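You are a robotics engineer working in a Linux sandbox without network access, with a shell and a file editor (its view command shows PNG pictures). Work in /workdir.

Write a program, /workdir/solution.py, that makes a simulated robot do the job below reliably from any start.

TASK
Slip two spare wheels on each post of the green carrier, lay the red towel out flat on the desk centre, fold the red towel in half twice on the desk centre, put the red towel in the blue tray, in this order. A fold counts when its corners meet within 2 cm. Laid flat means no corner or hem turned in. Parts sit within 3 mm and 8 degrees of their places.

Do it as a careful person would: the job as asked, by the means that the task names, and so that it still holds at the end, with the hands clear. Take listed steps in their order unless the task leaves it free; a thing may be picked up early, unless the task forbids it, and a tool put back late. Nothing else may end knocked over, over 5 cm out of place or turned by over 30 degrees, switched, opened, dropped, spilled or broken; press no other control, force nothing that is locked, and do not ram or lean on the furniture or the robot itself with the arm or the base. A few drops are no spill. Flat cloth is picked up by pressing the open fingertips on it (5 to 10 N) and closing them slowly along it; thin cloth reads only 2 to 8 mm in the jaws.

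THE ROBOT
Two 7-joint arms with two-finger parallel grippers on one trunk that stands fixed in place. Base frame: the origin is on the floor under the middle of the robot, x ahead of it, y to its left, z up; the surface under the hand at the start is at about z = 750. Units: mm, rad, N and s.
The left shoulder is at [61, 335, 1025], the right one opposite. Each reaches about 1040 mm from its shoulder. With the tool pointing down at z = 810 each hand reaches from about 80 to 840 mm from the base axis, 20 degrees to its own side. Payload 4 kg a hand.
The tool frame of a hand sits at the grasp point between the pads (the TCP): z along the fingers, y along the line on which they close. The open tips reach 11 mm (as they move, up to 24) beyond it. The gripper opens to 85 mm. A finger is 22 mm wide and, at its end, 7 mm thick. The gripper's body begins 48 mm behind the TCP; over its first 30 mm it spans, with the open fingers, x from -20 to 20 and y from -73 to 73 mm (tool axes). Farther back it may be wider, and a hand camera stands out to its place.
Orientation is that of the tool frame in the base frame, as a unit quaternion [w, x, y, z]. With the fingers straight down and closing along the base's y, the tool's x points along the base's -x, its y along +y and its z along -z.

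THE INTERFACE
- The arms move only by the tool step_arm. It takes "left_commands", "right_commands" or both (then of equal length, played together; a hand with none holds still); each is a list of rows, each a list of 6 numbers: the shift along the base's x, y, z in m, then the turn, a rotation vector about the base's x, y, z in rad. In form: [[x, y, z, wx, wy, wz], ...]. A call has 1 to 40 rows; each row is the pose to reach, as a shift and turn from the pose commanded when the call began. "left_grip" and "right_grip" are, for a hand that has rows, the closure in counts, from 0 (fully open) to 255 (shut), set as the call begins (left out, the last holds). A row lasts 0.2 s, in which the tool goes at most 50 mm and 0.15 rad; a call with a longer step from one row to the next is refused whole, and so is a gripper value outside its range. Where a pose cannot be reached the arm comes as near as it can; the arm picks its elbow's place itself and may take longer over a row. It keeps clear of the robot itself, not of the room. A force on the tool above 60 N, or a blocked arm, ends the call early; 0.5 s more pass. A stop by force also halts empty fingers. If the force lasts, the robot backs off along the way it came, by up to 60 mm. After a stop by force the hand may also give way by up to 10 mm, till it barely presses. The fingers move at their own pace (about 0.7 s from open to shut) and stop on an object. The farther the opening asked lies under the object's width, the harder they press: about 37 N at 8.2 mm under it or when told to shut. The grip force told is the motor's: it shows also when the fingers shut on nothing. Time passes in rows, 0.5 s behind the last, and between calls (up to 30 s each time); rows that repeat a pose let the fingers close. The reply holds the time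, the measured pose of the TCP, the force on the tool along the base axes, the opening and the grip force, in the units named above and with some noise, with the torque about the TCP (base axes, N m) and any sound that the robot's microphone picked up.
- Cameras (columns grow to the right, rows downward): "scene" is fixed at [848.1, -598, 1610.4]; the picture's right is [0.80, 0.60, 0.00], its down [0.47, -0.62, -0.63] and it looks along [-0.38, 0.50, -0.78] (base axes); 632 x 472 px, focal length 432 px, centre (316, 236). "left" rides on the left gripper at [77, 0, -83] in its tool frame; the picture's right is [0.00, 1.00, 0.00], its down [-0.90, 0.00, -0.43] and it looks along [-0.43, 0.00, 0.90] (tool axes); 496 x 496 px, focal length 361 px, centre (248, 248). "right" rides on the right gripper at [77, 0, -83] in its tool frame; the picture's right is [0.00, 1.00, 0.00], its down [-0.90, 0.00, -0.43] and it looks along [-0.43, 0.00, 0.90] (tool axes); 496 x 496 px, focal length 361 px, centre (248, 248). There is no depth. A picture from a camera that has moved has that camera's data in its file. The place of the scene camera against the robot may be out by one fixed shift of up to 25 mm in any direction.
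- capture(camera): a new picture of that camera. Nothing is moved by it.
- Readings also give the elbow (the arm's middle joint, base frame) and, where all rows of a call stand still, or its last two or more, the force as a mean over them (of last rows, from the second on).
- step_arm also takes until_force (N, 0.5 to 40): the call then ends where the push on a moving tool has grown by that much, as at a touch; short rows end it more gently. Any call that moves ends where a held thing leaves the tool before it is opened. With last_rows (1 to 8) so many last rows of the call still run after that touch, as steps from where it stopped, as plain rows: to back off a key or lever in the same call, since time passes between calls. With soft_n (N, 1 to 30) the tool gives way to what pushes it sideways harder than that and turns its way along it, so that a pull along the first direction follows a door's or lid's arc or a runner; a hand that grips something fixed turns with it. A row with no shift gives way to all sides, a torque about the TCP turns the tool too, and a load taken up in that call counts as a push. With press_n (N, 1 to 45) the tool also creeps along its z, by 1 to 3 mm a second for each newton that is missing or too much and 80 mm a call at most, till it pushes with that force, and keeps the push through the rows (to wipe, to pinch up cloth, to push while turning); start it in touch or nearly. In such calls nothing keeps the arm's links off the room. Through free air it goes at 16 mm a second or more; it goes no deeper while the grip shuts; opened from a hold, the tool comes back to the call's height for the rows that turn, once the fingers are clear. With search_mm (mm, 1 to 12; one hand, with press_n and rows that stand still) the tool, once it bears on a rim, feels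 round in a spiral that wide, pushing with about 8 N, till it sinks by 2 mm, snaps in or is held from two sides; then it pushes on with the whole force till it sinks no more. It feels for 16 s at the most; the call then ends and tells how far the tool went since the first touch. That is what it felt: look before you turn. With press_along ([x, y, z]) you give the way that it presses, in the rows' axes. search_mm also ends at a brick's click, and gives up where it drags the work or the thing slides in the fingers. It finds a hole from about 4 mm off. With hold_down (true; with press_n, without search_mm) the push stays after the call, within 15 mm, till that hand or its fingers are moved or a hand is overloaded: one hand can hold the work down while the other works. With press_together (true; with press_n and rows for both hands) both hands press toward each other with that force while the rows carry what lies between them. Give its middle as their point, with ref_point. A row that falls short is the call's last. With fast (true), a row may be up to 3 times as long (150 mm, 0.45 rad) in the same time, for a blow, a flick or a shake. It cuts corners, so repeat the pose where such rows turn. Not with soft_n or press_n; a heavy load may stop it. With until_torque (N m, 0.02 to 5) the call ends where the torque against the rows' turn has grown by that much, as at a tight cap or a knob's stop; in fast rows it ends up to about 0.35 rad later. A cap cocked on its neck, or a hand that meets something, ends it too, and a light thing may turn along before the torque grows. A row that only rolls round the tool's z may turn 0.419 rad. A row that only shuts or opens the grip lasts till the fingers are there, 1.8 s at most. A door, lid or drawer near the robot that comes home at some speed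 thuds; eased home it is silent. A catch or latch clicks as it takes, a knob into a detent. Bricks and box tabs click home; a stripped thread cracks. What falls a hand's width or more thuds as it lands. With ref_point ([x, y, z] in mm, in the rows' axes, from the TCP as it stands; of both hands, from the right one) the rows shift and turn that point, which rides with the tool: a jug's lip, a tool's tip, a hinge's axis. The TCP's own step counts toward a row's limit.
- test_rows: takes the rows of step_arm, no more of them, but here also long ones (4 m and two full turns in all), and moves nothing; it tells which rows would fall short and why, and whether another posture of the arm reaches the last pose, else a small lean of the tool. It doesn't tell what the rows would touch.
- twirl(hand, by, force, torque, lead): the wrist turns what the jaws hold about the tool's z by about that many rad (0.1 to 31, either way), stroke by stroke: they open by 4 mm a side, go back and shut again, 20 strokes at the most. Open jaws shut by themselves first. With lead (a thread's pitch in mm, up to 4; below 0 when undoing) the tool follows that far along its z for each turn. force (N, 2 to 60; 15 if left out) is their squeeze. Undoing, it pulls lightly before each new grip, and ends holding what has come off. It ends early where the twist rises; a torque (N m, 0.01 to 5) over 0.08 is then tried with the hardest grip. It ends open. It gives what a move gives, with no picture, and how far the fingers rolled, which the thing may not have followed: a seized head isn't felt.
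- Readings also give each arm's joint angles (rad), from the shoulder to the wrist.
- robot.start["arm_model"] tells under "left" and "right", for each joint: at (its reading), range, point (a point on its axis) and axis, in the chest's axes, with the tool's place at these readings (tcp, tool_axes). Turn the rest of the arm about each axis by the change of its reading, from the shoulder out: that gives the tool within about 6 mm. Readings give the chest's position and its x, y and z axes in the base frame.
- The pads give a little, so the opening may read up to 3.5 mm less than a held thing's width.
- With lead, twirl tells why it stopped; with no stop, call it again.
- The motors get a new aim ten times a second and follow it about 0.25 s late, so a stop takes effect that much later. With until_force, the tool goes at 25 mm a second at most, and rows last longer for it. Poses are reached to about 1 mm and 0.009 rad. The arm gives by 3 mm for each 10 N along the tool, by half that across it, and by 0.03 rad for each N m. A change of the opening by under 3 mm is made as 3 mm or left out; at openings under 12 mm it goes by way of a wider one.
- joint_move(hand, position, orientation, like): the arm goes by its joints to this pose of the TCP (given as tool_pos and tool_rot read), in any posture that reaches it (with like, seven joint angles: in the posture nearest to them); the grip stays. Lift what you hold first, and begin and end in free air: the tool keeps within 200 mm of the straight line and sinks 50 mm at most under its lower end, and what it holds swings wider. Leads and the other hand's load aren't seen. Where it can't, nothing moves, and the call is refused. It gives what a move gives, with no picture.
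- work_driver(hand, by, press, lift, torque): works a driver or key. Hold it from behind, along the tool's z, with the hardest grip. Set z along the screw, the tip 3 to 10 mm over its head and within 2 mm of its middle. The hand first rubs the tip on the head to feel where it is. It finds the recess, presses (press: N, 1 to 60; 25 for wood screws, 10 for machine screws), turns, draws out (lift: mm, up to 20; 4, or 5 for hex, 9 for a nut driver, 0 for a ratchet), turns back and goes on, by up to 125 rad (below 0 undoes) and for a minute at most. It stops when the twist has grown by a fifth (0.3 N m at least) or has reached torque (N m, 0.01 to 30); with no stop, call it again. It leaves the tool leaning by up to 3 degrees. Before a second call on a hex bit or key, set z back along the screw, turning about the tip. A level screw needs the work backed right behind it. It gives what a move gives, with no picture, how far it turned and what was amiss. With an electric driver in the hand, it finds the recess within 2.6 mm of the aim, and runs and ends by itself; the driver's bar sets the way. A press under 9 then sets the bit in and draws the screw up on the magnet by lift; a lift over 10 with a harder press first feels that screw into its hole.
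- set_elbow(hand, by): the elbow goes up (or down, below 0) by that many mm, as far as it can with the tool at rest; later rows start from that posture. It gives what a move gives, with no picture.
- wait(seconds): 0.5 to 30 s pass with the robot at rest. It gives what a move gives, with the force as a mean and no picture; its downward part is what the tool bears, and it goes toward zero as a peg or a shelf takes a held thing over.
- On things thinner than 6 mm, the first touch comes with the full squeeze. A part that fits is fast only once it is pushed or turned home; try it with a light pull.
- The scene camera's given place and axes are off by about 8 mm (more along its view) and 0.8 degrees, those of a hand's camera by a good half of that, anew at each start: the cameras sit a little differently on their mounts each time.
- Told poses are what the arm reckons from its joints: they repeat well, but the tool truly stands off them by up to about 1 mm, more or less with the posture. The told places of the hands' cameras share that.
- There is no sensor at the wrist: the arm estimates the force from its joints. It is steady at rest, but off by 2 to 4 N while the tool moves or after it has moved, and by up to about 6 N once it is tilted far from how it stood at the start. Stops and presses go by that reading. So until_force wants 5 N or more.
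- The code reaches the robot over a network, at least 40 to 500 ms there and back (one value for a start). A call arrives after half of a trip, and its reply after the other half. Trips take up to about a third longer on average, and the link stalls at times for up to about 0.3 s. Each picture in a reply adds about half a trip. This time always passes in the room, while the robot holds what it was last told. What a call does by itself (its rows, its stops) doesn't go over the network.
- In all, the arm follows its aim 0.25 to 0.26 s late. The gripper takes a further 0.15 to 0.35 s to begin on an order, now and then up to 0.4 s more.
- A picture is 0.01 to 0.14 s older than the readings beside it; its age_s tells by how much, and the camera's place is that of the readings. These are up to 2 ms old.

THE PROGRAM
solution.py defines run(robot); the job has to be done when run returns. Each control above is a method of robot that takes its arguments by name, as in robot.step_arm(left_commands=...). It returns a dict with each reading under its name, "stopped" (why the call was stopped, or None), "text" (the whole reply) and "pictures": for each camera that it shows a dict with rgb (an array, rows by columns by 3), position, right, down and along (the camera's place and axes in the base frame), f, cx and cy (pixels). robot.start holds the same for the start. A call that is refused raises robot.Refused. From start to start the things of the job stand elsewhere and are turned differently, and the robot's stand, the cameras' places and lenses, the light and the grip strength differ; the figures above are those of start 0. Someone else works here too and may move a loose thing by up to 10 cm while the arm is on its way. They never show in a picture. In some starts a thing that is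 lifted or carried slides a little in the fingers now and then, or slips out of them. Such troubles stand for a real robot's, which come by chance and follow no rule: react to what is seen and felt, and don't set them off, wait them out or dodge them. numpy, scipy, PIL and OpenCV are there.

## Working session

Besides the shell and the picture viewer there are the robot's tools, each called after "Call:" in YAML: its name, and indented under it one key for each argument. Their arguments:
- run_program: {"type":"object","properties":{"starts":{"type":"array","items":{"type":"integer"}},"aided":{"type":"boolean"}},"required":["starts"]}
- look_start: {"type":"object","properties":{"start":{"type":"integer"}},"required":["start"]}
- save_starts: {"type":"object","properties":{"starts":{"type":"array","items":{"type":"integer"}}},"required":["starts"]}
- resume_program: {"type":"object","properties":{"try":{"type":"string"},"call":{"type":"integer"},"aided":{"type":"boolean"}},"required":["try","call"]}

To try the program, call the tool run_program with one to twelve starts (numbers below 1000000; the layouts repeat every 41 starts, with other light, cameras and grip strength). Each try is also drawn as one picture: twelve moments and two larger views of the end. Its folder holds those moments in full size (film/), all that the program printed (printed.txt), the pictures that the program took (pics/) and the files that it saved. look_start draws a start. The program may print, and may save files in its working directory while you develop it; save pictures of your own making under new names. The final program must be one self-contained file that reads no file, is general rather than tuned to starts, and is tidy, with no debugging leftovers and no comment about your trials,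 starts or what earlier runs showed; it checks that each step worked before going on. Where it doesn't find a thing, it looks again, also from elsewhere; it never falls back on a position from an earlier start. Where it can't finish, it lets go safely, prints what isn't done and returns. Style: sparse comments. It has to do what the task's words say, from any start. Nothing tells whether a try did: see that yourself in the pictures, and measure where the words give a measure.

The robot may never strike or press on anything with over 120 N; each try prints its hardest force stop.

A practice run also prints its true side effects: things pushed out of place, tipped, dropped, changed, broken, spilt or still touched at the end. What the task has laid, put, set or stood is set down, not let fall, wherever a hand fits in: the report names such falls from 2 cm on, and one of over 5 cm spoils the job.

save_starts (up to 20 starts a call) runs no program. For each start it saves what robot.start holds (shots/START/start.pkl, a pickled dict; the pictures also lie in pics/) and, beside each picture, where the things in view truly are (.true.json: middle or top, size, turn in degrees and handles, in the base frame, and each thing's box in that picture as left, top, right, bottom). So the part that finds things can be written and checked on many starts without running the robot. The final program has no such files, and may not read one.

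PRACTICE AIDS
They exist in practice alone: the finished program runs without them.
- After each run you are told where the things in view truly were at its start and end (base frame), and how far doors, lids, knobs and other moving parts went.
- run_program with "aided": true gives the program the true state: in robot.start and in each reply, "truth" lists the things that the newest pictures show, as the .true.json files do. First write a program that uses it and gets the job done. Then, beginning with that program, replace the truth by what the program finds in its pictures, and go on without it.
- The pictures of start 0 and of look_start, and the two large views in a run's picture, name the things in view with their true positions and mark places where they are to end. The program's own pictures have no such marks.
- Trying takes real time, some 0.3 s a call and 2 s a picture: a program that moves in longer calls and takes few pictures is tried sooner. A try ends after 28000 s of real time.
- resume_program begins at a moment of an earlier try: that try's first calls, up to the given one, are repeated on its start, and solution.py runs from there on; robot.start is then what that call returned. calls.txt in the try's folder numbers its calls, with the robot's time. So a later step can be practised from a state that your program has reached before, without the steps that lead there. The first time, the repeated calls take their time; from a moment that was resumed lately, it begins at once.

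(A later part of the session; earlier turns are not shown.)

Call:
run_program:
  starts: [26,46,35,39,0,1,2,3,4,6,7,8]
  aided: true

```text
start 26: the program ran to its end; ended at 1130 s after 536 calls; force stops 0; side effects: none; picture: runs/050_start26/film.png
truly, at the start (base frame, mm): green wheel carrier middle [294.0, -819.0, 788.0], turned 48.0 degrees; white-rimmed spare wheel middle [251.0, -588.0, 766.0], turned -116.0 degrees; white-rimmed spare wheel middle [178.0, -688.0, 768.0], turned -50.0 degrees; white-rimmed spare wheel middle [369.0, -697.0, 768.0], turned 180.0 degrees; white-rimmed spare wheel middle [253.0, -758.0, 768.0], turned -135.0 degrees; red towel middle [493.0, -527.0, 768.0], its own corners [[509.0, -500.0, 753.0], [394.0, -458.0, 756.0], [484.0, -667.0, 754.0], [632.0, -461.0, 753.0]], 33% lying open; desk centre top [548.0, -534.0, 750.0], turned -135.0 degrees; pit tray top [716.0, -279.0, 754.0], turned -142.0 degrees; small plywood board middle [283.0, -728.0, 753.0], turned -135.0 degrees; wheel nut middle [318.0, -905.0, 780.0], turned -115.0 degrees; wheel nut middle [287.0, -937.0, 780.0], turned -165.0 degrees; hub carrier middle [321.0, -906.0, 766.0], turned -115.0 degrees; hub carrier middle [287.0, -940.0, 766.0], turned -165.0 degrees; model shock absorber middle [249.0, -977.0, 757.0], turned -135.0 degrees; shock absorber rod middle [267.0, -995.0, 757.0], slid to -0.0 (shut 0.0, open 11.0); model shock absorber middle [224.0, -1002.0, 757.0], turned -135.0 degrees
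truly, at the end (base frame, mm): green wheel carrier middle [294.0, -819.0, 788.0], turned 48.0 degrees; white-rimmed spare wheel middle [251.0, -588.0, 766.0], turned -116.0 degrees; white-rimmed spare wheel middle [178.0, -688.0, 768.0], turned -50.0 degrees; white-rimmed spare wheel middle [369.0, -697.0, 768.0], turned 180.0 degrees; white-rimmed spare wheel middle [253.0, -758.0, 768.0], turned -135.0 degrees; red towel middle [715.0, -268.0, 770.0], its own corners [[703.0, -388.0, 757.0], [734.0, -367.0, 761.0], [727.0, -368.0, 757.0], [690.0, -308.0, 756.0]], 27% lying open; desk centre top [548.0, -534.0, 750.0], turned -135.0 degrees; pit tray top [716.0, -279.0, 754.0], turned -142.0 degrees; blue tray middle [716.0, -279.0, 765.0], turned -142.0 degrees
truly, parts that move: shock absorber rod slides from 0 (shut) to 11 (open) mm: -0 at the start, -0 to -0 on the way, -0 at the end; right suspension arm turns from 0 (shut) to 22 (open) degrees: -0 at the start, -0 to -0 on the way, -0 at the end
END 1129.8

start 46: the program ran to its end; ended at 1269 s after 533 calls; force stops 0; side effects: none; picture: runs/050_start46/film.png
truly, at the start (base frame, mm): green wheel carrier middle [301.0, -746.0, 789.0], turned -135.0 degrees; white-rimmed spare wheel middle [182.0, -586.0, 766.0], turned -162.0 degrees; white-rimmed spare wheel middle [163.0, -667.0, 768.0], turned -135.0 degrees; white-rimmed spare wheel middle [305.0, -629.0, 767.0], turned 136.0 degrees; white-rimmed spare wheel middle [218.0, -723.0, 768.0], turned -135.0 degrees; red towel middle [459.0, -464.0, 769.0], its own corners [[468.0, -439.0, 753.0], [350.0, -452.0, 753.0], [481.0, -593.0, 753.0], [544.0, -352.0, 753.0]], 29% lying open; desk centre top [513.0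, -498.0, 750.0], turned -135.0 degrees; pit tray top [708.0, -215.0, 754.0], turned -135.0 degrees
truly, at the end (base frame, mm): green wheel carrier middle [301.0, -746.0, 789.0], turned -135.0 degrees; white-rimmed spare wheel middle [182.0, -586.0, 766.0], turned -162.0 degrees; white-rimmed spare wheel middle [163.0, -667.0, 768.0], turned -135.0 degrees; white-rimmed spare wheel middle [305.0, -629.0, 767.0], turned 136.0 degrees; white-rimmed spare wheel middle [218.0, -723.0, 768.0], turned -135.0 degrees; red towel middle [722.0, -226.0, 773.0], its own corners [[740.0, -321.0, 757.0], [714.0, -303.0, 757.0], [712.0, -326.0, 775.0], [742.0, -326.0, 762.0]], 23% lying open; desk centre top [513.0, -498.0, 750.0], turned -135.0 degrees; pit tray top [708.0, -215.0, 754.0], turned -135.0 degrees; blue tray middle [708.0, -215.0, 765.0], turned -135.0 degrees
truly, parts that move: shock absorber rod slides from 0 (shut) to 11 (open) mm: -0 at the start, -0 to -0 on the way, -0 at the end; tester knob turns from 0 (shut) to 135 (open) degrees: 45 at the start, 45 to 45 on the way, 45 at the end
END 1268.0

start 35: the program ran to its end; ended at 920 s after 448 calls; force stops 0; side effects: none; picture: runs/050_start35/film.png
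truly, at the start (base frame, mm): green wheel carrier middle [687.0, -275.0, 786.0], turned -13.0 degrees; white-rimmed spare wheel middle [519.0, -196.0, 768.0], turned -152.0 degrees; white-rimmed spare wheel middle [461.0, -356.0, 766.0], turned -173.0 degrees; white-rimmed spare wheel middle [603.0, -176.0, 766.0], turned -113.0 degrees; white-rimmed spare wheel middle [565.0, -307.0, 768.0], turned -90.0 degrees; red towel middle [646.0, 31.0, 769.0], its own corners [[643.0, 65.0, 753.0], [529.0, 22.0, 757.0], [731.0, -47.0, 753.0], [700.0, 168.0, 753.0]], 29% lying open; desk centre top [615.0, 60.0, 750.0], turned -90.0 degrees; pit tray top [559.0, 418.0, 754.0], turned -90.0 degrees; small plywood board middle [565.0, -265.0, 753.0], turned -90.0 degrees; blue tray middle [559.0, 418.0, 765.0], turned -90.0 degrees
truly, at the end (base frame, mm): green wheel carrier middle [687.0, -276.0, 786.0], turned -12.0 degrees; white-rimmed spare wheel middle [509.0, -203.0, 768.0], turned -159.0 degrees; white-rimmed spare wheel middle [461.0, -357.0, 766.0], turned -173.0 degrees; white-rimmed spare wheel middle [622.0, -178.0, 767.0], turned 177.0 degrees; white-rimmed spare wheel middle [565.0, -308.0, 768.0], turned -90.0 degrees; red towel middle [567.0, 424.0, 766.0], its own corners [[652.0, 498.0, 757.0], [654.0, 482.0, 784.0], [656.0, 500.0, 771.0], [646.0, 505.0, 765.0]], 26% lying open; desk centre top [615.0, 60.0, 750.0], turned -90.0 degrees; pit tray top [559.0, 418.0, 754.0], turned -90.0 degrees; blue tray middle [559.0, 418.0, 765.0], turned -90.0 degrees; small screwdriver middle [786.0, 414.0, 758.0], turned 7.0 degrees; small plywood board middle [565.0, -266.0, 753.0], turned -90.0 degrees; 3 mm silver hex key middle [762.0, 459.0, 751.0],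 turned -10.0 degrees; model shock absorber middle [717.0, -465.0, 757.0], turned -90.0 degrees; model shock absorber middle [717.0, -500.0, 757.0], turned -90.0 degrees; hub carrier middle [717.0, -412.0, 766.0], turned -120.0 degrees; hub carrier middle [718.0, -364.0, 766.0], turned -70.0 degrees
truly, parts that move: tester switch slides from 0 (shut) to 10 (open) mm: 0 at the start, 0 to 0 on the way, 0 at the end; shock absorber rod slides from 0 (shut) to 11 (open) mm: -0 at the start, -0 to -0 on the way, -0 at the end; right suspension arm turns from 0 (shut) to 22 (open) degrees: -0 at the start, -0 to -0 on the way, -0 at the end; parts scale tare button slides from 0 (shut) to 2 (open) mm: -0 at the start, -0 to -0 on the way, -0 at the end; pinion shaft turns from 0 (shut) to 360 (open) degrees: -0 at the start, -0 to -0 on the way, -0 at the end; crown gear turns from 0 (shut) to 360 (open) degrees: -0 at the start, -0 to -0 on the way, -0 at the end; left suspension arm turns from 0 (shut) to 22 (open) degrees: -0 at the start, -0 to -0 on the way, -0 at the end
END 920.1

start 39: the program ran to its end; ended at 686 s after 325 calls; force stops 0; side effects: none; picture: runs/050_start39/film.png
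truly, at the start (base frame, mm): green wheel carrier middle [676.0, -200.0, 789.0], turned -95.0 degrees; white-rimmed spare wheel middle [527.0, -146.0, 768.0], turned -95.0 degrees; white-rimmed spare wheel middle [520.0, -229.0, 768.0], turned -95.0 degrees; white-rimmed spare wheel middle [604.0, -152.0, 768.0], turned -95.0 degrees; white-rimmed spare wheel middle [593.0, -225.0, 768.0], turned 40.0 degrees; red towel middle [613.0, 147.0, 769.0], its own corners [[600.0, 175.0, 753.0], [517.0, 84.0, 753.0], [730.0, 73.0, 753.0], [602.0, 290.0, 753.0]], 31% lying open; desk centre top [665.0, 110.0, 750.0], turned -90.0 degrees; pit tray top [603.0, 477.0, 754.0], turned -85.0 degrees; small plywood board middle [601.0, -194.0, 753.0], turned -95.0 degrees; wheel nut middle [765.0, -315.0, 780.0], turned -70.0 degrees; wheel nut middle [765.0, -360.0, 780.0], turned -120.0 degrees; hub carrier middle [768.0, -314.0, 766.0], turned -70.0 degrees; blue tray middle [603.0, 477.0, 765.0], turned -85.0 degrees; hub carrier middle [767.0, -362.0, 766.0], turned -120.0 degrees; drive shaft middle [828.0, -240.0, 753.0], turned -94.0 degrees; model shock absorber middle [767.0, -415.0, 757.0], turned -90.0 degrees
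truly, at the end (base frame, mm): green wheel carrier middle [676.0, -200.0, 789.0], turned -95.0 degrees; white-rimmed spare wheel middle [527.0, -146.0, 768.0], turned -95.0 degrees; white-rimmed spare wheel middle [520.0, -229.0, 768.0], turned -95.0 degrees; white-rimmed spare wheel middle [604.0, -152.0, 768.0], turned -95.0 degrees; white-rimmed spare wheel middle [593.0, -225.0, 768.0], turned 40.0 degrees; red towel middle [676.0, 143.0, 756.0], its own corners [[490.0, 182.0, 776.0], [473.0, 209.0, 755.0], [869.0, 235.0, 755.0], [864.0, 200.0, 764.0]], 58% lying open; desk centre top [665.0, 110.0, 750.0], turned -90.0 degrees; pit tray top [603.0, 477.0, 754.0], turned -85.0 degrees; blue tray middle [603.0, 477.0, 765.0], turned -85.0 degrees
truly, parts that move: shock absorber rod slides from 0 (shut) to 11 (open) mm: -0 at the start, -0 to -0 on the way, -0 at the end; tester knob turns from 0 (shut) to 135 (open) degrees: 45 at the start, 45 to 45 on the way, 45 at the end; right suspension arm turns from 0 (shut) to 22 (open) degrees: -0 at the start, -0 to -0 on the way, -0 at the end; crown gear turns from 0 (shut) to 360 (open) degrees: -0 at the start, -0 to -0 on the way, -0 at the end
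END 685.6

start 0: the program ran to its end; ended at 753 s after 314 calls; force stops 0; side effects: none; picture: runs/050_start0/film.png
truly, at the start (base frame, mm): green wheel carrier middle [576.0, -447.0, 787.0], turned -88.0 degrees; white-rimmed spare wheel middle [487.0, -320.0, 768.0], turned 13.0 degrees; white-rimmed spare wheel middle [413.0, -393.0, 768.0], turned -94.0 degrees; white-rimmed spare wheel middle [582.0, -302.0, 768.0], turned 36.0 degrees; white-rimmed spare wheel middle [408.0, -278.0, 767.0], turned -23.0 degrees; red towel middle [536.0, -26.0, 774.0], its own corners [[529.0, 13.0, 753.0], [453.0, -100.0, 753.0], [625.0, -52.0, 755.0], [516.0, 122.0, 770.0]], 23% lying open; desk centre top [565.0, -40.0, 750.0], turned -90.0 degrees; pit tray top [493.0, 338.0, 754.0], turned -92.0 degrees; small plywood board middle [506.0, -365.0, 753.0], turned -90.0 degrees; wheel nut middle [665.0, -465.0, 780.0], turned -70.0 degrees; wheel nut middle [665.0, -510.0, 780.0], turned -120.0 degrees; hub carrier middle [668.0, -464.0, 766.0], turned -70.0 degrees; hub carrier middle [667.0, -512.0, 766.0], turned -120.0 degrees; model shock absorber middle [666.0, -565.0, 757.0], turned -90.0 degrees; shock absorber rod middle [692.0, -565.0, 757.0], slid to -0.0 (shut 0.0, open 11.0); model shock absorber middle [666.0, -600.0, 757.0], turned -90.0 degrees
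truly, at the end (base frame, mm): green wheel carrier middle [576.0, -447.0, 787.0], turned -88.0 degrees; white-rimmed spare wheel middle [487.0, -320.0, 768.0], turned 13.0 degrees; white-rimmed spare wheel middle [413.0, -393.0, 768.0], turned -94.0 degrees; white-rimmed spare wheel middle [582.0, -302.0, 768.0], turned 36.0 degrees; white-rimmed spare wheel middle [408.0, -278.0, 767.0], turned -23.0 degrees; red towel middle [496.0, 339.0, 769.0], its own corners [[595.0, 392.0, 757.0], [583.0, 395.0, 757.0], [546.0, 393.0, 758.0], [594.0, 385.0, 772.0]], 25% lying open; desk centre top [565.0, -40.0, 750.0], turned -90.0 degrees; pit tray top [493.0, 338.0, 754.0], turned -92.0 degrees; small plywood board middle [506.0, -365.0, 753.0], turned -90.0 degrees; hub carrier middle [668.0, -464.0, 766.0], turned -70.0 degrees; hub carrier middle [667.0, -512.0, 766.0], turned -120.0 degrees; blue tray middle [493.0, 338.0, 765.0], turned -92.0 degrees
truly, parts that move: shock absorber rod slides from 0 (shut) to 11 (open) mm: -0 at the start, -0 to -0 on the way, -0 at the end; right suspension arm turns from 0 (shut) to 22 (open) degrees: -0 at the start, -0 to -0 on the way, -0 at the end; pinion shaft turns from 0 (shut) to 360 (open) degrees: -0 at the start, -0 to -0 on the way, -0 at the end; crown gear turns from 0 (shut) to 360 (open) degrees: -0 at the start, -0 to -0 on the way, -0 at the end; parts scale tare button slides from 0 (shut) to 2 (open) mm: -0 at the start, -0 to -0 on the way, -0 at the end
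END 751.8

start 1: the program ran to its end; ended at 542 s after 226 calls; force stops 0; side effects: none; picture: runs/050_start1/film.png
truly, at the start (base frame, mm): green wheel carrier middle [729.0, -234.0, 787.0], turned -57.0 degrees; white-rimmed spare wheel middle [540.0, -177.0, 767.0], turned 138.0 degrees; white-rimmed spare wheel middle [537.0, -307.0, 768.0], turned -90.0 degrees; white-rimmed spare wheel middle [618.0, -205.0, 768.0], turned 104.0 degrees; white-rimmed spare wheel middle [615.0, -307.0, 768.0], turned -90.0 degrees; red towel middle [711.0, 15.0, 768.0], its own corners [[705.0, 59.0, 753.0], [593.0, 3.0, 758.0], [792.0, -105.0, 753.0], [761.0, 152.0, 753.0]], 33% lying open; desk centre top [665.0, 60.0, 750.0], turned -90.0 degrees; pit tray top [604.0, 414.0, 754.0], turned -87.0 degrees; small plywood board middle [615.0, -265.0, 753.0], turned -90.0 degrees; hub carrier middle [768.0, -364.0, 766.0], turned -70.0 degrees; blue tray middle [604.0, 414.0, 765.0], turned -87.0 degrees; hub carrier middle [767.0, -411.0, 766.0], turned -120.0 degrees
truly, at the end (base frame, mm): green wheel carrier middle [729.0, -234.0, 787.0], turned -57.0 degrees; white-rimmed spare wheel middle [540.0, -177.0, 767.0], turned 138.0 degrees; white-rimmed spare wheel middle [537.0, -307.0, 768.0], turned -90.0 degrees; white-rimmed spare wheel middle [618.0, -205.0, 768.0], turned 104.0 degrees; white-rimmed spare wheel middle [615.0, -307.0, 768.0], turned -90.0 degrees; red towel middle [615.0, 412.0, 766.0], its own corners [[703.0, 470.0, 774.0], [700.0, 482.0, 758.0], [702.0, 484.0, 764.0], [706.0, 486.0, 773.0]], 26% lying open; desk centre top [665.0, 60.0, 750.0], turned -90.0 degrees; pit tray top [604.0, 414.0, 754.0],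 turned -87.0 degrees; blue tray middle [604.0, 414.0, 765.0], turned -87.0 degrees; small screwdriver middle [835.0, 414.0, 758.0], turned 7.0 degrees; 3 mm silver hex key middle [812.0, 459.0, 751.0], turned -10.0 degrees; small plywood board middle [615.0, -265.0, 753.0], turned -90.0 degrees
truly, parts that move: tester knob turns from 0 (shut) to 135 (open) degrees: 45 at the start, 45 to 45 on the way, 45 at the end; right suspension arm turns from 0 (shut) to 22 (open) degrees: -0 at the start, -0 to -0 on the way, -0 at the end; crown gear turns from 0 (shut) to 360 (open) degrees: -0 at the start, -0 to -0 on the way, -0 at the end; parts scale tare button slides from 0 (shut) to 2 (open) mm: -0 at the start, -0 to -0 on the way, -0 at the end
END 541.3

start 2: the program ran to its end; ended at 644 s after 284 calls; force stops 0; side effects: none; picture: runs/050_start2/film.png
truly, at the start (base frame, mm): green wheel carrier middle [679.0, -324.0, 789.0], turned -80.0 degrees; white-rimmed spare wheel middle [535.0, -349.0, 768.0], turned 3.0 degrees; white-rimmed spare wheel middle [528.0, -427.0, 768.0], turned 77.0 degrees; white-rimmed spare wheel middle [598.0, -295.0, 768.0], turned -80.0 degrees; white-rimmed spare wheel middle [612.0, -378.0, 768.0], turned -80.0 degrees; red towel middle [638.0, 28.0, 769.0], its own corners [[626.0, 72.0, 753.0], [529.0, -14.0, 759.0], [742.0, -64.0, 753.0], [630.0, 166.0, 753.0]], 29% lying open; desk centre top [665.0, -40.0, 750.0], turned -90.0 degrees; pit tray top [595.0, 316.0, 754.0], turned -91.0 degrees; small plywood board middle [605.0, -337.0, 753.0], turned -80.0 degrees
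truly, at the end (base frame, mm): green wheel carrier middle [679.0, -324.0, 789.0], turned -80.0 degrees; white-rimmed spare wheel middle [535.0, -349.0, 768.0], turned 3.0 degrees; white-rimmed spare wheel middle [528.0, -427.0, 768.0], turned 77.0 degrees; white-rimmed spare wheel middle [598.0, -295.0, 768.0], turned -80.0 degrees; white-rimmed spare wheel middle [612.0, -378.0, 768.0], turned -80.0 degrees; red towel middle [680.0, 6.0, 753.0], its own corners [[475.0, -122.0, 753.0], [499.0, 155.0, 753.0], [885.0, 131.0, 753.0], [872.0, -138.0, 753.0]], 99% lying open; desk centre top [665.0, -40.0, 750.0], turned -90.0 degrees; pit tray top [595.0, 316.0, 754.0], turned -91.0 degrees; gearbox cover middle [938.0, -182.0, 761.0], turned 176.0 degrees; small plywood board middle [605.0, -337.0, 753.0], turned -80.0 degrees; black screw middle [950.0, -65.0, 752.0], turned 176.0 degrees; drive shaft middle [828.0, -390.0, 753.0], turned -94.0 degrees; drive shaft middle [850.0, -390.0, 753.0], turned -84.0 degrees; black screw middle [950.0, -40.0, 752.0], turned 176.0 degrees; black screw middle [950.0, -17.0, 752.0], turned 176.0 degrees; black screw middle [953.0, -3.0, 752.0], turned 130.0 degrees
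truly, parts that move: tester switch slides from 0 (shut) to 10 (open) mm: 0 at the start, 0 to 0 on the way, 0 at the end; tester knob turns from 0 (shut) to 135 (open) degrees: 45 at the start, 45 to 45 on the way, 45 at the end; right suspension arm turns from 0 (shut) to 22 (open) degrees: -0 at the start, -0 to -0 on the way, -0 at the end; parts scale tare button slides from 0 (shut) to 2 (open) mm: -0 at the start, -0 to -0 on the way, -0 at the end; pinion shaft turns from 0 (shut) to 360 (open) degrees: -0 at the start, -0 to -0 on the way, -0 at the end; crown gear turns from 0 (shut) to 360 (open) degrees: -0 at the start, -0 to -0 on the way, -0 at the end
END 643.4

start 3: the program ran to its end; ended at 724 s after 350 calls; force stops 0; side effects: none; picture: runs/050_start3/film.png
truly, at the start (base frame, mm): green wheel carrier middle [633.0, -436.0, 789.0], turned -86.0 degrees; white-rimmed spare wheel middle [459.0, -388.0, 768.0], turned -167.0 degrees; white-rimmed spare wheel middle [483.0, -488.0, 768.0], turned -86.0 degrees; white-rimmed spare wheel middle [555.0, -399.0, 768.0], turned -86.0 degrees; white-rimmed spare wheel middle [561.0, -483.0, 768.0], turned -86.0 degrees; red towel middle [568.0, -65.0, 768.0], its own corners [[556.0, -33.0, 753.0], [453.0, -97.0, 756.0], [670.0, -159.0, 753.0], [598.0, 80.0, 753.0]], 32% lying open; desk centre top [615.0, -90.0, 750.0], turned -90.0 degrees; pit tray top [550.0, 272.0, 754.0], turned -88.0 degrees; small plywood board middle [558.0, -441.0, 753.0], turned -86.0 degrees; blue tray middle [550.0, 272.0, 765.0], turned -88.0 degrees; 2 mm black hex key middle [850.0, 25.0, 751.0], turned -102.0 degrees; wheel nut middle [715.0, -515.0, 780.0], turned -70.0 degrees
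truly, at the end (base frame, mm): green wheel carrier middle [633.0, -436.0, 789.0], turned -86.0 degrees; white-rimmed spare wheel middle [459.0, -388.0, 768.0], turned -167.0 degrees; white-rimmed spare wheel middle [483.0, -488.0, 768.0], turned -86.0 degrees; white-rimmed spare wheel middle [555.0, -399.0, 768.0], turned -86.0 degrees; white-rimmed spare wheel middle [561.0, -483.0, 768.0], turned -86.0 degrees; red towel middle [552.0, 272.0, 768.0], its own corners [[634.0, 355.0, 757.0], [646.0, 334.0, 780.0], [645.0, 340.0, 768.0], [627.0, 346.0, 765.0]], 26% lying open; desk centre top [615.0, -90.0, 750.0], turned -90.0 degrees; pit tray top [550.0, 272.0, 754.0], turned -88.0 degrees; blue tray middle [550.0, 272.0, 765.0], turned -88.0 degrees; small plywood board middle [558.0, -441.0, 753.0], turned -86.0 degrees; wheel nut middle [715.0, -515.0, 780.0], turned -70.0 degrees; small screwdriver middle [785.0, 264.0, 758.0], turned 7.0 degrees; 3 mm silver hex key middle [762.0, 309.0, 751.0], turned -10.0 degrees; hub carrier middle [718.0, -514.0, 766.0], turned -70.0 degrees; parts scale tare button middle [729.0, 495.0, 769.0], slid to -0.0 (shut 0.0, open 2.0)
truly, parts that move: shock absorber rod slides from 0 (shut) to 11 (open) mm: -0 at the start, -0 to -0 on the way, -0 at the end; right suspension arm turns from 0 (shut) to 22 (open) degrees: -0 at the start, -0 to -0 on the way, -0 at the end; crown gear turns from 0 (shut) to 360 (open) degrees: -0 at the start, -0 to -0 on the way, -0 at the end; pinion shaft turns from 0 (shut) to 360 (open) degrees: -0 at the start, -0 to -0 on the way, -0 at the end; parts scale tare button slides from 0 (shut) to 2 (open) mm: -0 at the start, -0 to -0 on the way, -0 at the end
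END 723.7

start 4: the program ran to its end; ended at 657 s after 284 calls; force stops 0; side effects: none; picture: runs/050_start4/film.png
truly, at the start (base frame, mm): green wheel carrier middle [635.0, -366.0, 789.0], turned -89.0 degrees; white-rimmed spare wheel middle [487.0, -287.0, 768.0], turned 3.0 degrees; white-rimmed spare wheel middle [460.0, -378.0, 768.0], turned -7.0 degrees; white-rimmed spare wheel middle [559.0, -326.0, 768.0], turned -89.0 degrees; white-rimmed spare wheel middle [561.0, -410.0, 768.0], turned -89.0 degrees; red towel middle [592.0, 6.0, 769.0], its own corners [[580.0, 37.0, 753.0], [491.0, -46.0, 756.0], [702.0, -68.0, 753.0], [602.0, 149.0, 753.0]], 29% lying open; desk centre top [615.0, -40.0, 750.0], turned -90.0 degrees; pit tray top [547.0, 344.0, 754.0], turned -90.0 degrees; small plywood board middle [560.0, -368.0, 753.0], turned -89.0 degrees; wheel nut middle [715.0, -465.0, 780.0], turned -70.0 degrees; hub carrier middle [718.0, -464.0, 766.0], turned -70.0 degrees
truly, at the end (base frame, mm): green wheel carrier middle [635.0, -366.0, 789.0], turned -89.0 degrees; white-rimmed spare wheel middle [487.0, -287.0, 768.0], turned 3.0 degrees; white-rimmed spare wheel middle [460.0, -378.0, 768.0], turned -7.0 degrees; white-rimmed spare wheel middle [559.0, -326.0, 768.0], turned -89.0 degrees; white-rimmed spare wheel middle [561.0, -410.0, 768.0], turned -89.0 degrees; red towel middle [553.0, 345.0, 767.0], its own corners [[655.0, 404.0, 760.0], [639.0, 411.0, 761.0], [642.0, 401.0, 757.0], [648.0, 401.0, 778.0]], 26% lying open; desk centre top [615.0, -40.0, 750.0], turned -90.0 degrees; pit tray top [547.0, 344.0, 754.0], turned -90.0 degrees; blue tray middle [547.0, 344.0, 765.0], turned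 -90.0 degrees; small plywood board middle [560.0, -368.0, 753.0], turned -89.0 degrees; small screwdriver middle [785.0, 314.0, 758.0], turned 7.0 degrees; 3 mm silver hex key middle [762.0, 359.0, 751.0], turned -10.0 degrees; hub carrier middle [718.0, -464.0, 766.0], turned -70.0 degrees; hub carrier middle [717.0, -512.0, 766.0], turned -120.0 degrees; model shock absorber middle [716.0, -565.0, 757.0], turned -90.0 degrees; parts scale tare button middle [729.0, 545.0, 769.0], slid to -0.0 (shut 0.0, open 2.0)
truly, parts that move: shock absorber rod slides from 0 (shut) to 11 (open) mm: -0 at the start, -0 to -0 on the way, -0 at the end; parts scale tare button slides from 0 (shut) to 2 (open) mm: -0 at the start, -0 to -0 on the way, -0 at the end; right suspension arm turns from 0 (shut) to 22 (open) degrees: -0 at the start, -0 to -0 on the way, -0 at the end
END 656.4

start 6: the program ran to its end; ended at 581 s after 295 calls; force stops 0; side effects: none; picture: runs/050_start6/film.png
truly, at the start (base frame, mm): green wheel carrier middle [607.0, -226.0, 789.0], turned -83.0 degrees; white-rimmed spare wheel middle [418.0, -258.0, 767.0], turned 167.0 degrees; white-rimmed spare wheel middle [467.0, -331.0, 766.0], turned 17.0 degrees; white-rimmed spare wheel middle [527.0, -193.0, 768.0], turned -83.0 degrees; white-rimmed spare wheel middle [537.0, -276.0, 768.0], turned -83.0 degrees; red towel middle [537.0, 72.0, 768.0], its own corners [[514.0, 100.0, 753.0], [448.0, -7.0, 757.0], [673.0, 18.0, 754.0], [510.0, 223.0, 753.0]], 33% lying open; desk centre top [565.0, 60.0, 750.0], turned -90.0 degrees; pit tray top [506.0, 391.0, 754.0], turned -91.0 degrees; small plywood board middle [532.0, -235.0, 753.0], turned -83.0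 degrees; wheel nut middle [665.0, -365.0, 780.0], turned -70.0 degrees; hub carrier middle [668.0, -364.0, 766.0], turned -70.0 degrees; blue tray middle [506.0, 391.0, 765.0], turned -91.0 degrees; hub carrier middle [667.0, -412.0, 766.0], turned -120.0 degrees; drive shaft middle [728.0, -290.0, 753.0], turned -94.0 degrees; drive shaft middle [750.0, -290.0, 753.0], turned -84.0 degrees; model shock absorber middle [667.0, -465.0, 757.0], turned -90.0 degrees
truly, at the end (base frame, mm): green wheel carrier middle [607.0, -226.0, 789.0], turned -83.0 degrees; white-rimmed spare wheel middle [418.0, -258.0, 767.0], turned 167.0 degrees; white-rimmed spare wheel middle [467.0, -331.0, 766.0], turned 17.0 degrees; white-rimmed spare wheel middle [527.0, -193.0, 768.0], turned -83.0 degrees; white-rimmed spare wheel middle [537.0, -276.0, 768.0], turned -83.0 degrees; red towel middle [512.0, 395.0, 767.0], its own corners [[594.0, 467.0, 757.0], [602.0, 466.0, 762.0], [608.0, 453.0, 775.0], [561.0, 435.0, 756.0]], 27% lying open; desk centre top [565.0, 60.0, 750.0], turned -90.0 degrees; pit tray top [505.0, 391.0, 754.0], turned -91.0 degrees; blue tray middle [505.0, 391.0, 765.0], turned -91.0 degrees; wheel nut middle [665.0, -410.0, 780.0], turned -120.0 degrees; wheel nut middle [665.0, -365.0, 780.0], turned -70.0 degrees; model shock absorber middle [667.0, -465.0, 757.0], turned -90.0 degrees; model shock absorber middle [667.0, -500.0, 757.0], turned -90.0 degrees; hub carrier middle [667.0, -412.0, 766.0], turned -120.0 degrees; small screwdriver middle [736.0, 414.0, 758.0], turned 7.0 degrees; shock absorber rod middle [692.0, -465.0, 757.0], slid to -0.0 (shut 0.0, open 11.0)
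truly, parts that move: shock absorber rod slides from 0 (shut) to 11 (open) mm: -0 at the start, -0 to -0 on the way, -0 at the end; parts scale tare button slides from 0 (shut) to 2 (open) mm: -0 at the start, -0 to -0 on the way, -0 at the end; right suspension arm turns from 0 (shut) to 22 (open) degrees: -0 at the start, -0 to -0 on the way, -0 at the end; pinion shaft turns from 0 (shut) to 360 (open) degrees: -0 at the start, -0 to -0 on the way, -0 at the end; crown gear turns from 0 (shut) to 360 (open) degrees: -0 at the start, -0 to -0 on the way, -0 at the end
END 581.0

start 7: the program ran to its end; ended at 998 s after 441 calls; force stops 0; side effects: none; picture: runs/050_start7/film.png
truly, at the start (base frame, mm): green wheel carrier middle [690.0, -315.0, 789.0], turned -90.0 degrees; white-rimmed spare wheel middle [513.0, -225.0, 766.0], turned -133.0 degrees; white-rimmed spare wheel middle [537.0, -357.0, 768.0], turned -90.0 degrees; white-rimmed spare wheel middle [615.0, -273.0, 768.0], turned -90.0 degrees; white-rimmed spare wheel middle [615.0, -357.0, 768.0], turned -90.0 degrees; red towel middle [629.0, -11.0, 768.0], its own corners [[595.0, 52.0, 754.0], [535.0, -76.0, 753.0], [728.0, -97.0, 753.0], [627.0, 136.0, 753.0]], 31% lying open; desk centre top [665.0, 10.0, 750.0], turned -90.0 degrees; pit tray top [602.0, 343.0, 754.0], turned -92.0 degrees; small plywood board middle [615.0, -315.0, 753.0], turned -90.0 degrees; blue tray middle [602.0, 343.0, 765.0], turned -92.0 degrees; wheel nut middle [765.0, -415.0, 780.0], turned -70.0 degrees; hub carrier middle [768.0, -414.0, 766.0], turned -70.0 degrees
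truly, at the end (base frame, mm): green wheel carrier middle [690.0, -315.0, 789.0], turned -90.0 degrees; white-rimmed spare wheel middle [513.0, -225.0, 766.0], turned -133.0 degrees; white-rimmed spare wheel middle [537.0, -357.0, 768.0], turned -90.0 degrees; white-rimmed spare wheel middle [615.0, -273.0, 768.0], turned -90.0 degrees; white-rimmed spare wheel middle [615.0, -357.0, 768.0], turned -90.0 degrees; red towel middle [611.0, 13.0, 756.0], its own corners [[718.0, 135.0, 766.0], [698.0, -116.0, 762.0], [696.0, -134.0, 757.0], [714.0, 140.0, 753.0]], 51% lying open; desk centre top [665.0, 10.0, 750.0], turned -90.0 degrees; pit tray top [602.0, 343.0, 754.0], turned -92.0 degrees; blue tray middle [602.0, 343.0, 765.0], turned -92.0 degrees
truly, parts that move: tester knob turns from 0 (shut) to 135 (open) degrees: 45 at the start, 45 to 45 on the way, 45 at the end; right suspension arm turns from 0 (shut) to 22 (open) degrees: -0 at the start, -0 to -0 on the way, -0 at the end; parts scale tare button slides from 0 (shut) to 2 (open) mm: -0 at the start, -0 to -0 on the way, -0 at the end; pinion shaft turns from 0 (shut) to 360 (open) degrees: -0 at the start, -0 to -0 on the way, -0 at the end; crown gear turns from 0 (shut) to 360 (open) degrees: -0 at the start, -0 to -0 on the way, -0 at the end
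END 997.3

start 8: the program ran to its end; ended at 935 s after 429 calls; force stops 0; side effects: none; picture: runs/050_start8/film.png
truly, at the start (base frame, mm): green wheel carrier middle [640.0, -365.0, 789.0], turned -90.0 degrees; white-rimmed spare wheel middle [497.0, -289.0, 768.0], turned 81.0 degrees; white-rimmed spare wheel middle [447.0, -412.0, 767.0], turned 133.0 degrees; white-rimmed spare wheel middle [565.0, -323.0, 768.0], turned -90.0 degrees; white-rimmed spare wheel middle [560.0, -453.0, 767.0], turned -40.0 degrees; red towel middle [606.0, 32.0, 770.0], its own corners [[586.0, 59.0, 753.0], [513.0, -36.0, 757.0], [727.0, -29.0, 753.0], [572.0, 160.0, 790.0]], 29% lying open; desk centre top [615.0, -40.0, 750.0], turned -90.0 degrees; pit tray top [543.0, 249.0, 754.0], turned -89.0 degrees; small plywood board middle [565.0, -365.0, 753.0], turned -90.0 degrees; blue tray middle [543.0, 249.0, 765.0], turned -89.0 degrees
truly, at the end (base frame, mm): green wheel carrier middle [640.0, -365.0, 789.0], turned -90.0 degrees; white-rimmed spare wheel middle [497.0, -289.0, 768.0], turned 81.0 degrees; white-rimmed spare wheel middle [447.0, -412.0, 767.0], turned 133.0 degrees; white-rimmed spare wheel middle [565.0, -323.0, 768.0], turned -90.0 degrees; white-rimmed spare wheel middle [560.0, -453.0, 767.0], turned -40.0 degrees; red towel middle [546.0, 248.0, 770.0], its own corners [[628.0, 316.0, 757.0], [640.0, 303.0, 779.0], [638.0, 319.0, 768.0], [627.0, 319.0, 763.0]], 24% lying open; desk centre top [615.0, -40.0, 750.0], turned -90.0 degrees; pit tray top [543.0, 249.0, 754.0], turned -89.0 degrees; blue tray middle [543.0, 249.0, 765.0], turned -89.0 degrees; small plywood board middle [565.0, -365.0, 753.0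], turned -90.0 degrees; small screwdriver middle [785.0, 314.0, 758.0], turned 7.0 degrees; hub carrier middle [718.0, -464.0, 766.0], turned -70.0 degrees; hub carrier middle [717.0, -512.0, 766.0], turned -120.0 degrees; 3 mm silver hex key middle [762.0, 359.0, 751.0], turned -10.0 degrees; model shock absorber middle [716.0, -565.0, 757.0], turned -90.0 degrees
truly, parts that move: shock absorber rod slides from 0 (shut) to 11 (open) mm: -0 at the start, -0 to -0 on the way, -0 at the end; tester switch slides from 0 (shut) to 10 (open) mm: 0 at the start, 0 to 0 on the way, 0 at the end; parts scale tare button slides from 0 (shut) to 2 (open) mm: -0 at the start, -0 to -0 on the way, -0 at the end; right suspension arm turns from 0 (shut) to 22 (open) degrees: -0 at the start, -0 to -0 on the way, -0 at the end
END 934.9
```

```bash
cd /workdir; python dev/sum.py 050 2>&1 | cut -c1-150 | grep -v SHORT; grep -c SHORT runs/050_start*/log.txt | tr '\n' ' '
```

```text
== 0 
  {cross: False, shift: 7, slack: 32, roll: 0, w: 84, b: 62} rounds 222
   f1 target [5,-3] source [4,16] jaws 4 4 dims [199,197,277,270]
   seco MAX 20 jaws 6 8 L2,L3,top [[5,-2],[15,-12],[11,-15]] z [4,9,13,28] dims [205,200,126,129]  False
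  {cross: False, shift: 5, slack: 22, roll: 0, w: 76, b: 58} : fold let go rounds 2222222
   f1 target [1,-5] source [-2,17] jaws 4 4 dims [198,198,279,270]
   seco MAX 15 jaws 7 8 L2,L3,top [[0,-4],[8,-5],[4,-15]] z [3,9,13,22] dims [200,195,133,128]
   stow MAX 49 jaws 15 L2,L3,top [[37,2],[49,-1],[48,-8]] z [8,7,7,22] dims [190,192,128,129]
   stow MAX 49 jaws 15 L2,L3,top [[37,2],[49,-1],[48,-8]] z [8,7,7,22] dims [193,194,131,129]  True 
== 1 
  {cross: False, shift: 7, slack: 32, roll: 25, w: 84, b: 70} rounds 22
   f1 target [3,-4] source [4,18] jaws 4 4 dims [185,182,277,271]
   seco MAX 26 jaws 6 12 L2,L3,top [[3,-4],[15,-19],[7,-25]] z [3,11,14,22] dims [194,202,132,136]  False
  {cross: False, shift: 11, slack: 3, roll: 0, w: 84, b: 62} rounds 222
   f1 target [0,12] source [7,13] jaws 4 5 dims [186,186,277,283]
   seco MAX 17 jaws 7 9 L2,L3,top [[1,13],[4,14],[1,-3]] z [3,9,17,23] dims [197,196,131,146]
   stow MAX 16 jaws 19 L2,L3,top [[2,2],[6,4],[2,-12]] z [8,14,23,24] dims [189,188,139,139]  True 
== 2 
  {cross: True, shift: 6, slack: 3, roll: 0, w: 76, b: 66} rounds 22
 : not reached {left: ([-14.08,  -9.07,  53.1 ]), right: ([-74.52, -63.64, 116.33])}
   first_fold False jaws 4 4  False
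  {cross: True, shift: 6, slack: 3, roll: 25, w: 84, b: 70} rounds 
 : not reached {left: ([-13.22,  -8.97,  52.7 ]), right: ([-74.4 , -63.83, 115.93])}
   first_fold False jaws 4 4  False
  {cross: False, shift: 7, slack: 32, roll: 25, w: 84, b: 62} rounds 
   f1 target [2,-6] source [7,24] jaws 4 4 dims [187,178,277,273]
   seco MAX 23 jaws 6 8 L2,L3,top [[2,-4],[13,-19],[7,-21]] z [3,12,14,25] dims [193,207,136,134]
   stow MAX 36 jaws 20 L2,L3,top [[4,-12],[18,-32],[13,-29]] z [7,14,17,23] dims [179,208,136,116]  True
  {cross: True, shift: 6, slack: 3, roll: 0, w: 76, b: 58}
 : not reached {left: ([-12.72,  -9.31,  51.7 ]), right: ([-64.35, -54.87, 110.43])}
   first_fold False jaws 4 4  False 
== 3 
  {cross: False, shift: 5, slack: 22, roll: 0, w: 84, b: 70} rounds 22
   f1 target [1,-4] source [2,20] jaws 4 4 dims [186,185,278,270]
   second_fold False jaws 5 9  False
  {cross: True, shift: 6, slack: 3, roll: 0, w: 76, b: 58} rounds 22
   f1 target [-3,-4] source [6,10] jaws 4 4 dims [390,403,138,132]
   seco MAX 17 jaws 12 L2,L3,top [[0,-4],[10,-12],[3,-17]] z [3,11,13,26] dims [192,184,140,146]  False
  {cross: False, shift: 5, slack: 22, roll: 25, w: 84, b: 62} rounds 22222
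   f1 target [0,-1] source [-3,16] jaws 4 4 dims [185,182,278,270]
   seco MAX 13 jaws 7 9 L2,L3,top [[2,-1],[12,-6],[6,-11]] z [3,10,14,28] dims [196,204,133,128]
   stow MAX 23 jaws 17 L2,L3,top [[-8,-9],[9,-15],[9,-22]] z [7,15,18,30] dims [190,198,137,134]  True 
== 4 
  {cross: True, shift: 6, slack: 3, roll: 25, w: 84, b: 62} rounds 22
 : not reached {left: ([-15.76, -12.15,  61.8 ]), right: ([-51.5 , -51.59, 108.93])}
   first_fold False jaws 4 4  False
  {cross: False, shift: 7, slack: 32, roll: 0, w: 76, b: 66} rounds 
   f1 target [6,-8] source [0,16] jaws 4 4 dims [187,177,275,270]
   seco MAX 23 jaws 6 8 L2,L3,top [[6,-7],[19,-13],[14,-16]] z [3,11,16,27] dims [197,205,138,132]
   stow MAX 89 jaws 19 L2,L3,top [[13,76],[26,83],[19,87]] z [6,7,13,21] dims [199,203,136,96]
   stow MAX 89 jaws 19 L2,L3,top [[14,76],[28,83],[20,87]] z [6,7,13,21] dims [186,199,134,97]  False
  {cross: False, shift: 11, slack: 3, roll: 0, w: 84, b: 70} rounds 2222
   f1 target [-2,12] source [-3,16] jaws 4 4 dims [194,195,283,287]
   seco MAX 14 jaws 7 9 L2,L3,top [[-3,11],[9,5],[4,-1]] z [3,7,10,26] dims [205,193,135,141]
   stow MAX 19 jaws 18 L2,L3,top [[-3,10],[13,1],[6,-1]] z [7,11,10,28] dims [200,179,133,141]  True 
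== 6 
  {cross: True, shift: 6, slack: 3, roll: 25, w: 84, b: 70} rounds 222
 : not reached {left: ([-14.09,  -9.36,  56.  ]), right: ([-13.55, -18.01,  81.13])}
   first_fold False jaws 4 4  False
  {cross: True, shift: 6, slack: 3, roll: 25, w: 84, b: 62} rounds 
 : not reached {left: ([-13.59, -10.68,  53.4 ]), right: ([-16.34, -22.48,  82.73])}
   first_fold False jaws 4 4  False
  {cross: False, shift: 5, slack: 22, roll: 0, w: 84, b: 70} rounds 
   f1 target [5,-3] source [3,11] jaws 5 4 dims [200,197,279,271]
   seco MAX 23 jaws 7 8 L2,L3,top [[5,-2],[9,4],[10,-19]] z [3,9,15,28] dims [203,196,132,144]
   stow MAX 32 jaws 18 L2,L3,top [[20,2],[27,4],[28,-16]] z [7,8,16,23] dims [186,188,135,145]  True
  {cross: False, shift: 5, slack: 22, roll: 25, w: 76, b: 58}
   f1 target [1,-4] source [2,16] jaws 4 4 dims [200,200,279,273]
   seco MAX 15 jaws 6 8 L2,L3,top [[0,-3],[9,-6],[7,-13]] z [3,8,14,31] dims [208,195,131,133]
   stow MAX 49 jaws 18 L2,L3,top [[36,25],[44,22],[49,8]] z [6,7,12,25] dims [206,189,131,135]  True 
== 7 
  {cross: True, shift: 6, slack: 3, roll: 25, w: 76, b: 58} rounds 222
 : not reached {left: ([-11.64,  -9.33,  51.6 ]), right: ([-70.5 , -61.6 , 114.63])}
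   first_fold False jaws 4 4  False
  {cross: True, shift: 6, slack: 3, roll: 25, w: 84, b: 62} rounds 
 : not reached {left: ([-12.63,  -8.76,  51.9 ]), right: ([-70.56, -62.77, 115.23])}
   first_fold False jaws 4 4  False
  {cross: False, shift: 7, slack: 32, roll: 25, w: 84, b: 70} rounds 
   f1 target [0,-7] source [8,28] jaws 4 4 dims [186,170,276,272]  False
  {cross: False, shift: 11, slack: 3, roll: 25, w: 76, b: 58} rounds 222
   f1 target [-7,10] source [5,10] jaws 4 4 dims [187,185,279,284]
   seco MAX 15 jaws 11 8 L2,L3,top [[-6,10],[1,11],[-3,-4]] z [3,11,20,25] dims [193,196,136,147]
   stow MAX 14 jaws 16 L2,L3,top [[-4,-6],[2,-3],[-2,-14]] z [7,14,21,29] dims [193,202,141,136]  True
  {cross: False, shift: 5, slack: 22, roll: 0, w: 76, b: 66} : fold let go
   f1 target [4,-5] source [1,18] jaws 4 4 dims [199,200,279,264]  False 
== 8 
  {cross: True, shift: 6, slack: 3, roll: 25, w: 84, b: 62} rounds 222
   f1 target [0,-1] source [3,6] jaws 4 4 dims [389,403,134,135]
   seco MAX 27 jaws 6 L2,L3,top [[2,-1],[15,-9],[15,-23]] z [4,10,11,18] dims [193,189,139,149]  False
  {cross: True, shift: 6, slack: 3, roll: 25, w: 84, b: 62} rounds 222
   f1 target [0,-4] source [0,10] jaws 4 5 dims [390,399,131,130]
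   seco MAX 22 jaws 8 L2,L3,top [[2,-4],[19,-11],[14,-16]] z [3,10,15,24] dims [185,180,144,150]  False
  {cross: False, shift: 5, slack: 22, roll: 25, w: 76, b: 66} rounds 222r222
   f1 target [3,-4] source [-1,14] jaws 4 4 dims [185,184,277,272]
   seco MAX 15 jaws 7 8 L2,L3,top [[4,-2],[12,2],[10,-11]] z [3,9,14,28] dims [198,203,135,129]
   stow MAX 20 jaws 17 L2,L3,top [[-1,3],[10,3],[11,-13]] z [7,13,18,29] dims [190,196,138,137]  True 
== 26 
  {cross: False, shift: 5, slack: 22, roll: 0, w: 84, b: 62} rounds 2rrrrr222
   f1 target [3,-16] source [-20,18] jaws 4 3 dims [396,393,140,138]
   seco MAX 32 jaws 7 L2,L3,top [[4,-17],[-20,4],[8,-10]] z [5,11,12,17] dims [182,185,153,143]  False
  {cross: True, shift: 6, slack: 3, roll: 0, w: 76, b: 58} rounds rr222r2r22
   f1 target [-14,-9] source [-31,12] jaws 4 3 dims [400,392,149,135]
   seco MAX 37 jaws 7 L2,L3,top [[-14,-10],[-25,-6],[10,-20]] z [7,11,19,9] dims [191,196,155,143]
   stow MAX 80 jaws 14 L2,L3,top [[3,70],[-3,74],[35,73]] z [6,7,11,7] dims [182,178,161,154]
   stow MAX 80 jaws 14 L2,L3,top [[3,70],[-3,74],[34,72]] z [6,7,11,7] dims [183,180,161,156]  False 
== 35 
  {cross: False, shift: 5, slack: 22, roll: 25, w: 84, b: 62} rounds 2222
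   f1 target [0,-5] source [0,12] jaws 5 4 dims [184,185,279,272]
   seco MAX 18 jaws 7 10 L2,L3,top [[0,-2],[8,-4],[4,-18]] z [3,10,18,34] dims [200,203,134,134]
   stow MAX 24 jaws 20 L2,L3,top [[-1,3],[12,-2],[11,-17]] z [7,16,19,34] dims [196,189,139,138]  True
  {cross: False, shift: 11, slack: 3, roll: 25, w: 84, b: 62}
   f1 target [-3,10] source [5,14] jaws 4 4 dims [185,188,280,285]
   seco MAX 18 jaws 7 9 L2,L3,top [[-3,11],[3,6],[-3,-7]] z [3,10,18,32] dims [199,199,132,143]
   stow MAX 24 jaws 20 L2,L3,top [[-5,8],[4,2],[0,-16]] z [7,15,21,34] dims [197,197,139,140]  True 
== 39 
  {cross: True, shift: 6, slack: 3, roll: 25, w: 76, b: 66} rounds 2
   f1 target [-26,-4] source [-8,13] jaws 4 4 dims [397,409,135,137]
   seco MAX 27 jaws 12 L2,L3,top [[-17,0],[1,20],[8,4]] z [3,8,3,12] dims [202,202,152,133]  False
  {cross: True, shift: 6, slack: 3, roll: 0, w: 76, b: 58} rounds 2222
   f1 target [-23,-4] source [-18,10] jaws 3 4 dims [392,408,138,141]
   seco MAX 87 jaws 7 L2,L3,top [[-22,-7],[39,-12],[61,-34]] z [3,8,3,4] dims [175,231,153,224]  False
  {cross: True, shift: 6, slack: 3, roll: 0, w: 76, b: 66} rounds 22222
   f1 target [-34,-8] source [-28,15] jaws 4 3 dims [394,404,142,151]  False 
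== 46 
  {cross: True, shift: 6, slack: 3, roll: 25, w: 84, b: 62} rounds 2rr2r2222rr222222r222
   f1 target [-9,1] source [-8,7] jaws 3 4 dims [408,393,136,136]
   seco MAX 23 jaws 8 L2,L3,top [[-9,1],[-6,5],[6,-14]] z [3,10,16,22] dims [187,200,143,139]
   stow MAX 36 jaws 20 L2,L3,top [[-9,31],[-8,36],[16,16]] z [7,7,12,25] dims [172,167,147,143]
   stow MAX 36 jaws 20 L2,L3,top [[-9,31],[-7,36],[16,16]] z [7,7,12,25] dims [171,163,149,143]  False 
runs/050_start0/log.txt:0 runs/050_start1/log.txt:0 runs/050_start2/log.txt:8 runs/050_start26/log.txt:0 runs/050_start3/log.txt:0 runs/050_start35/log.txt:3 runs/050_start39/log.txt:1 runs/050_start4/log.txt:3 runs/050_start46/log.txt:0 runs/050_start6/log.txt:5 runs/050_start7/log.txt:7 runs/050_start8/log.txt:0 
```

```bash
cd /workdir; cat dev/data.py | head -50; grep -h -A1 -E "^(first_fold|second_fold) True" runs/050_start{0,1,3,6,7,8,35}/log.txt | grep shape | sort | cut -c1-70
```

```text
import sys,re,ast,glob,numpy as np
np.set_printoptions(precision=0,suppress=True,linewidth=220)
num=lambda l:[float(x) for x in re.findall(r'-?\d+\.?\d*',l)]
def cycles(run):
    out=[]
    for d in sorted(glob.glob(f'/workdir/runs/{run}_start*')):
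        cur=None; tag=''
        for l in open(d+'/log.txt'):
            if l.startswith('  look'):
                t=ast.literal_eval(l[l.index('['):])
                if t: last=np.array(t[0][0],float)
            elif l.startswith('tray') and 'desk' in l: hd=np.radians(num(l[l.index('desk'):])[0]); A=np.array([[np.cos(hd),np.sin(hd)],[-np.sin(hd),np.cos(hd)]])
            elif l.startswith('verdict') and not re.match('verdict:? (True|False|not)',l): tag=l[8:].strip()
            elif l.startswith('pinched'): jaws=num(l)
            elif l.startswith('matched'):
                P=last[:,:2]@A.T; k=np.argsort(P[:,0]); n,f=k[:2],k[2:]; f=f[np.argsort(-P[f,1])]; n=n[np.argsort(P[n,1])]; o=np.r_[f,n]
                cur=dict(start=d.split('start')[1],miss=0); out.append(cur)
            elif re.match('first_fold|second_fold|stow',l):
                name,ok=l.split()[:2]; C=last[o]
                if ok!='True': cur['miss']+=1
                elif name not in cur:
                    c=np.reshape(num(l)[:8],(2,2,2)); a=(c[1]-c[0]).mean(0); a/=np.linalg.norm(a)
                    cur[name]=(C[:,:2]-C[0,:2])@np.array([[a[0],a[1]],[-a[1],a[0]]]).T; cur[name+'_z']=C[:,2]-750; cur[name+'_tag']=tag; cur[name+'_jaws']=jaws
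    return out
mx=lambda R:np.linalg.norm(R[...,:,None,:]-R[...,None,:,:],axis=-1).max((-1,-2))
shape 10 [130.3  131.37 389.59 398.89] 4.84 53402.0
shape 10 [131.54 137.87 390.2  402.85] 8.01 53343.0
shape 10 [134.09 134.96 389.14 403.06] 5.55 53342.0
shape 10 [170.09 185.92 271.61 275.96] 3.24 51549.0
shape 10 [182.09 185.36 269.58 277.96] 4.93 51237.0
shape 10 [182.1  184.82 270.51 276.67] 8.81 51017.0
shape 10 [184.14 185.04 271.68 276.89] 5.27 51045.0
shape 10 [184.42 184.96 271.67 278.89] 6.16 51521.0
shape 10 [184.84 187.35 279.13 283.53] 6.65 52823.0
shape 10 [184.84 187.95 279.77 284.8 ] 10.11 52585.0
shape 10 [185.2  186.33 270.37 278.36] 6.59 51549.0
shape 10 [185.59 185.74 276.63 283.28] 8.25 52189.0
shape 10 [197.24 198.93 269.83 276.74] 8.57 53359.0
shape 10 [197.24 199.76 270.94 279.19] 4.83 54158.0
shape 10 [198.02 198.12 269.97 279.  ] 5.36 53778.0
shape 10 [198.7  199.52 264.28 278.56] 6.11 53570.0
shape 10 [199.57 200.01 273.01 278.79] 6.59 54284.0
shape 18 [126.17 129.24 200.26 204.79] 9.95 26731.0
shape 18 [127.68 133.28 196.48 203.66] 6.03 26387.0
shape 18 [127.92 132.98 195.03 199.76] 6.07 26491.0
shape 18 [129.09 134.68 197.5  203.04] 4.56 26933.0
shape 18 [130.65 146.42 195.85 196.66] 5.79 27518.0
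shape 18 [131.4  133.25 194.79 207.72] 5.89 27849.0
shape 18 [131.9  136.22 194.33 201.91] 12.08 26619.0
shape 18 [132.06 143.94 196.24 202.71] 7.23 28387.0
shape 18 [132.44 142.53 198.89 199.16] 4.49 27497.0
shape 18 [133.9  133.99 200.17 202.96] 5.22 26924.0
shape 18 [135.67 147.03 192.99 195.98] 5.48 27944.0
shape 18 [139.48 149.46 189.16 192.76] 6.76 27329.0
shape 18 [140.   145.79 184.3  192.06] 7.82 26384.0
shape 18 [144.   149.6  180.49 185.48] 4.23 27270.0
```

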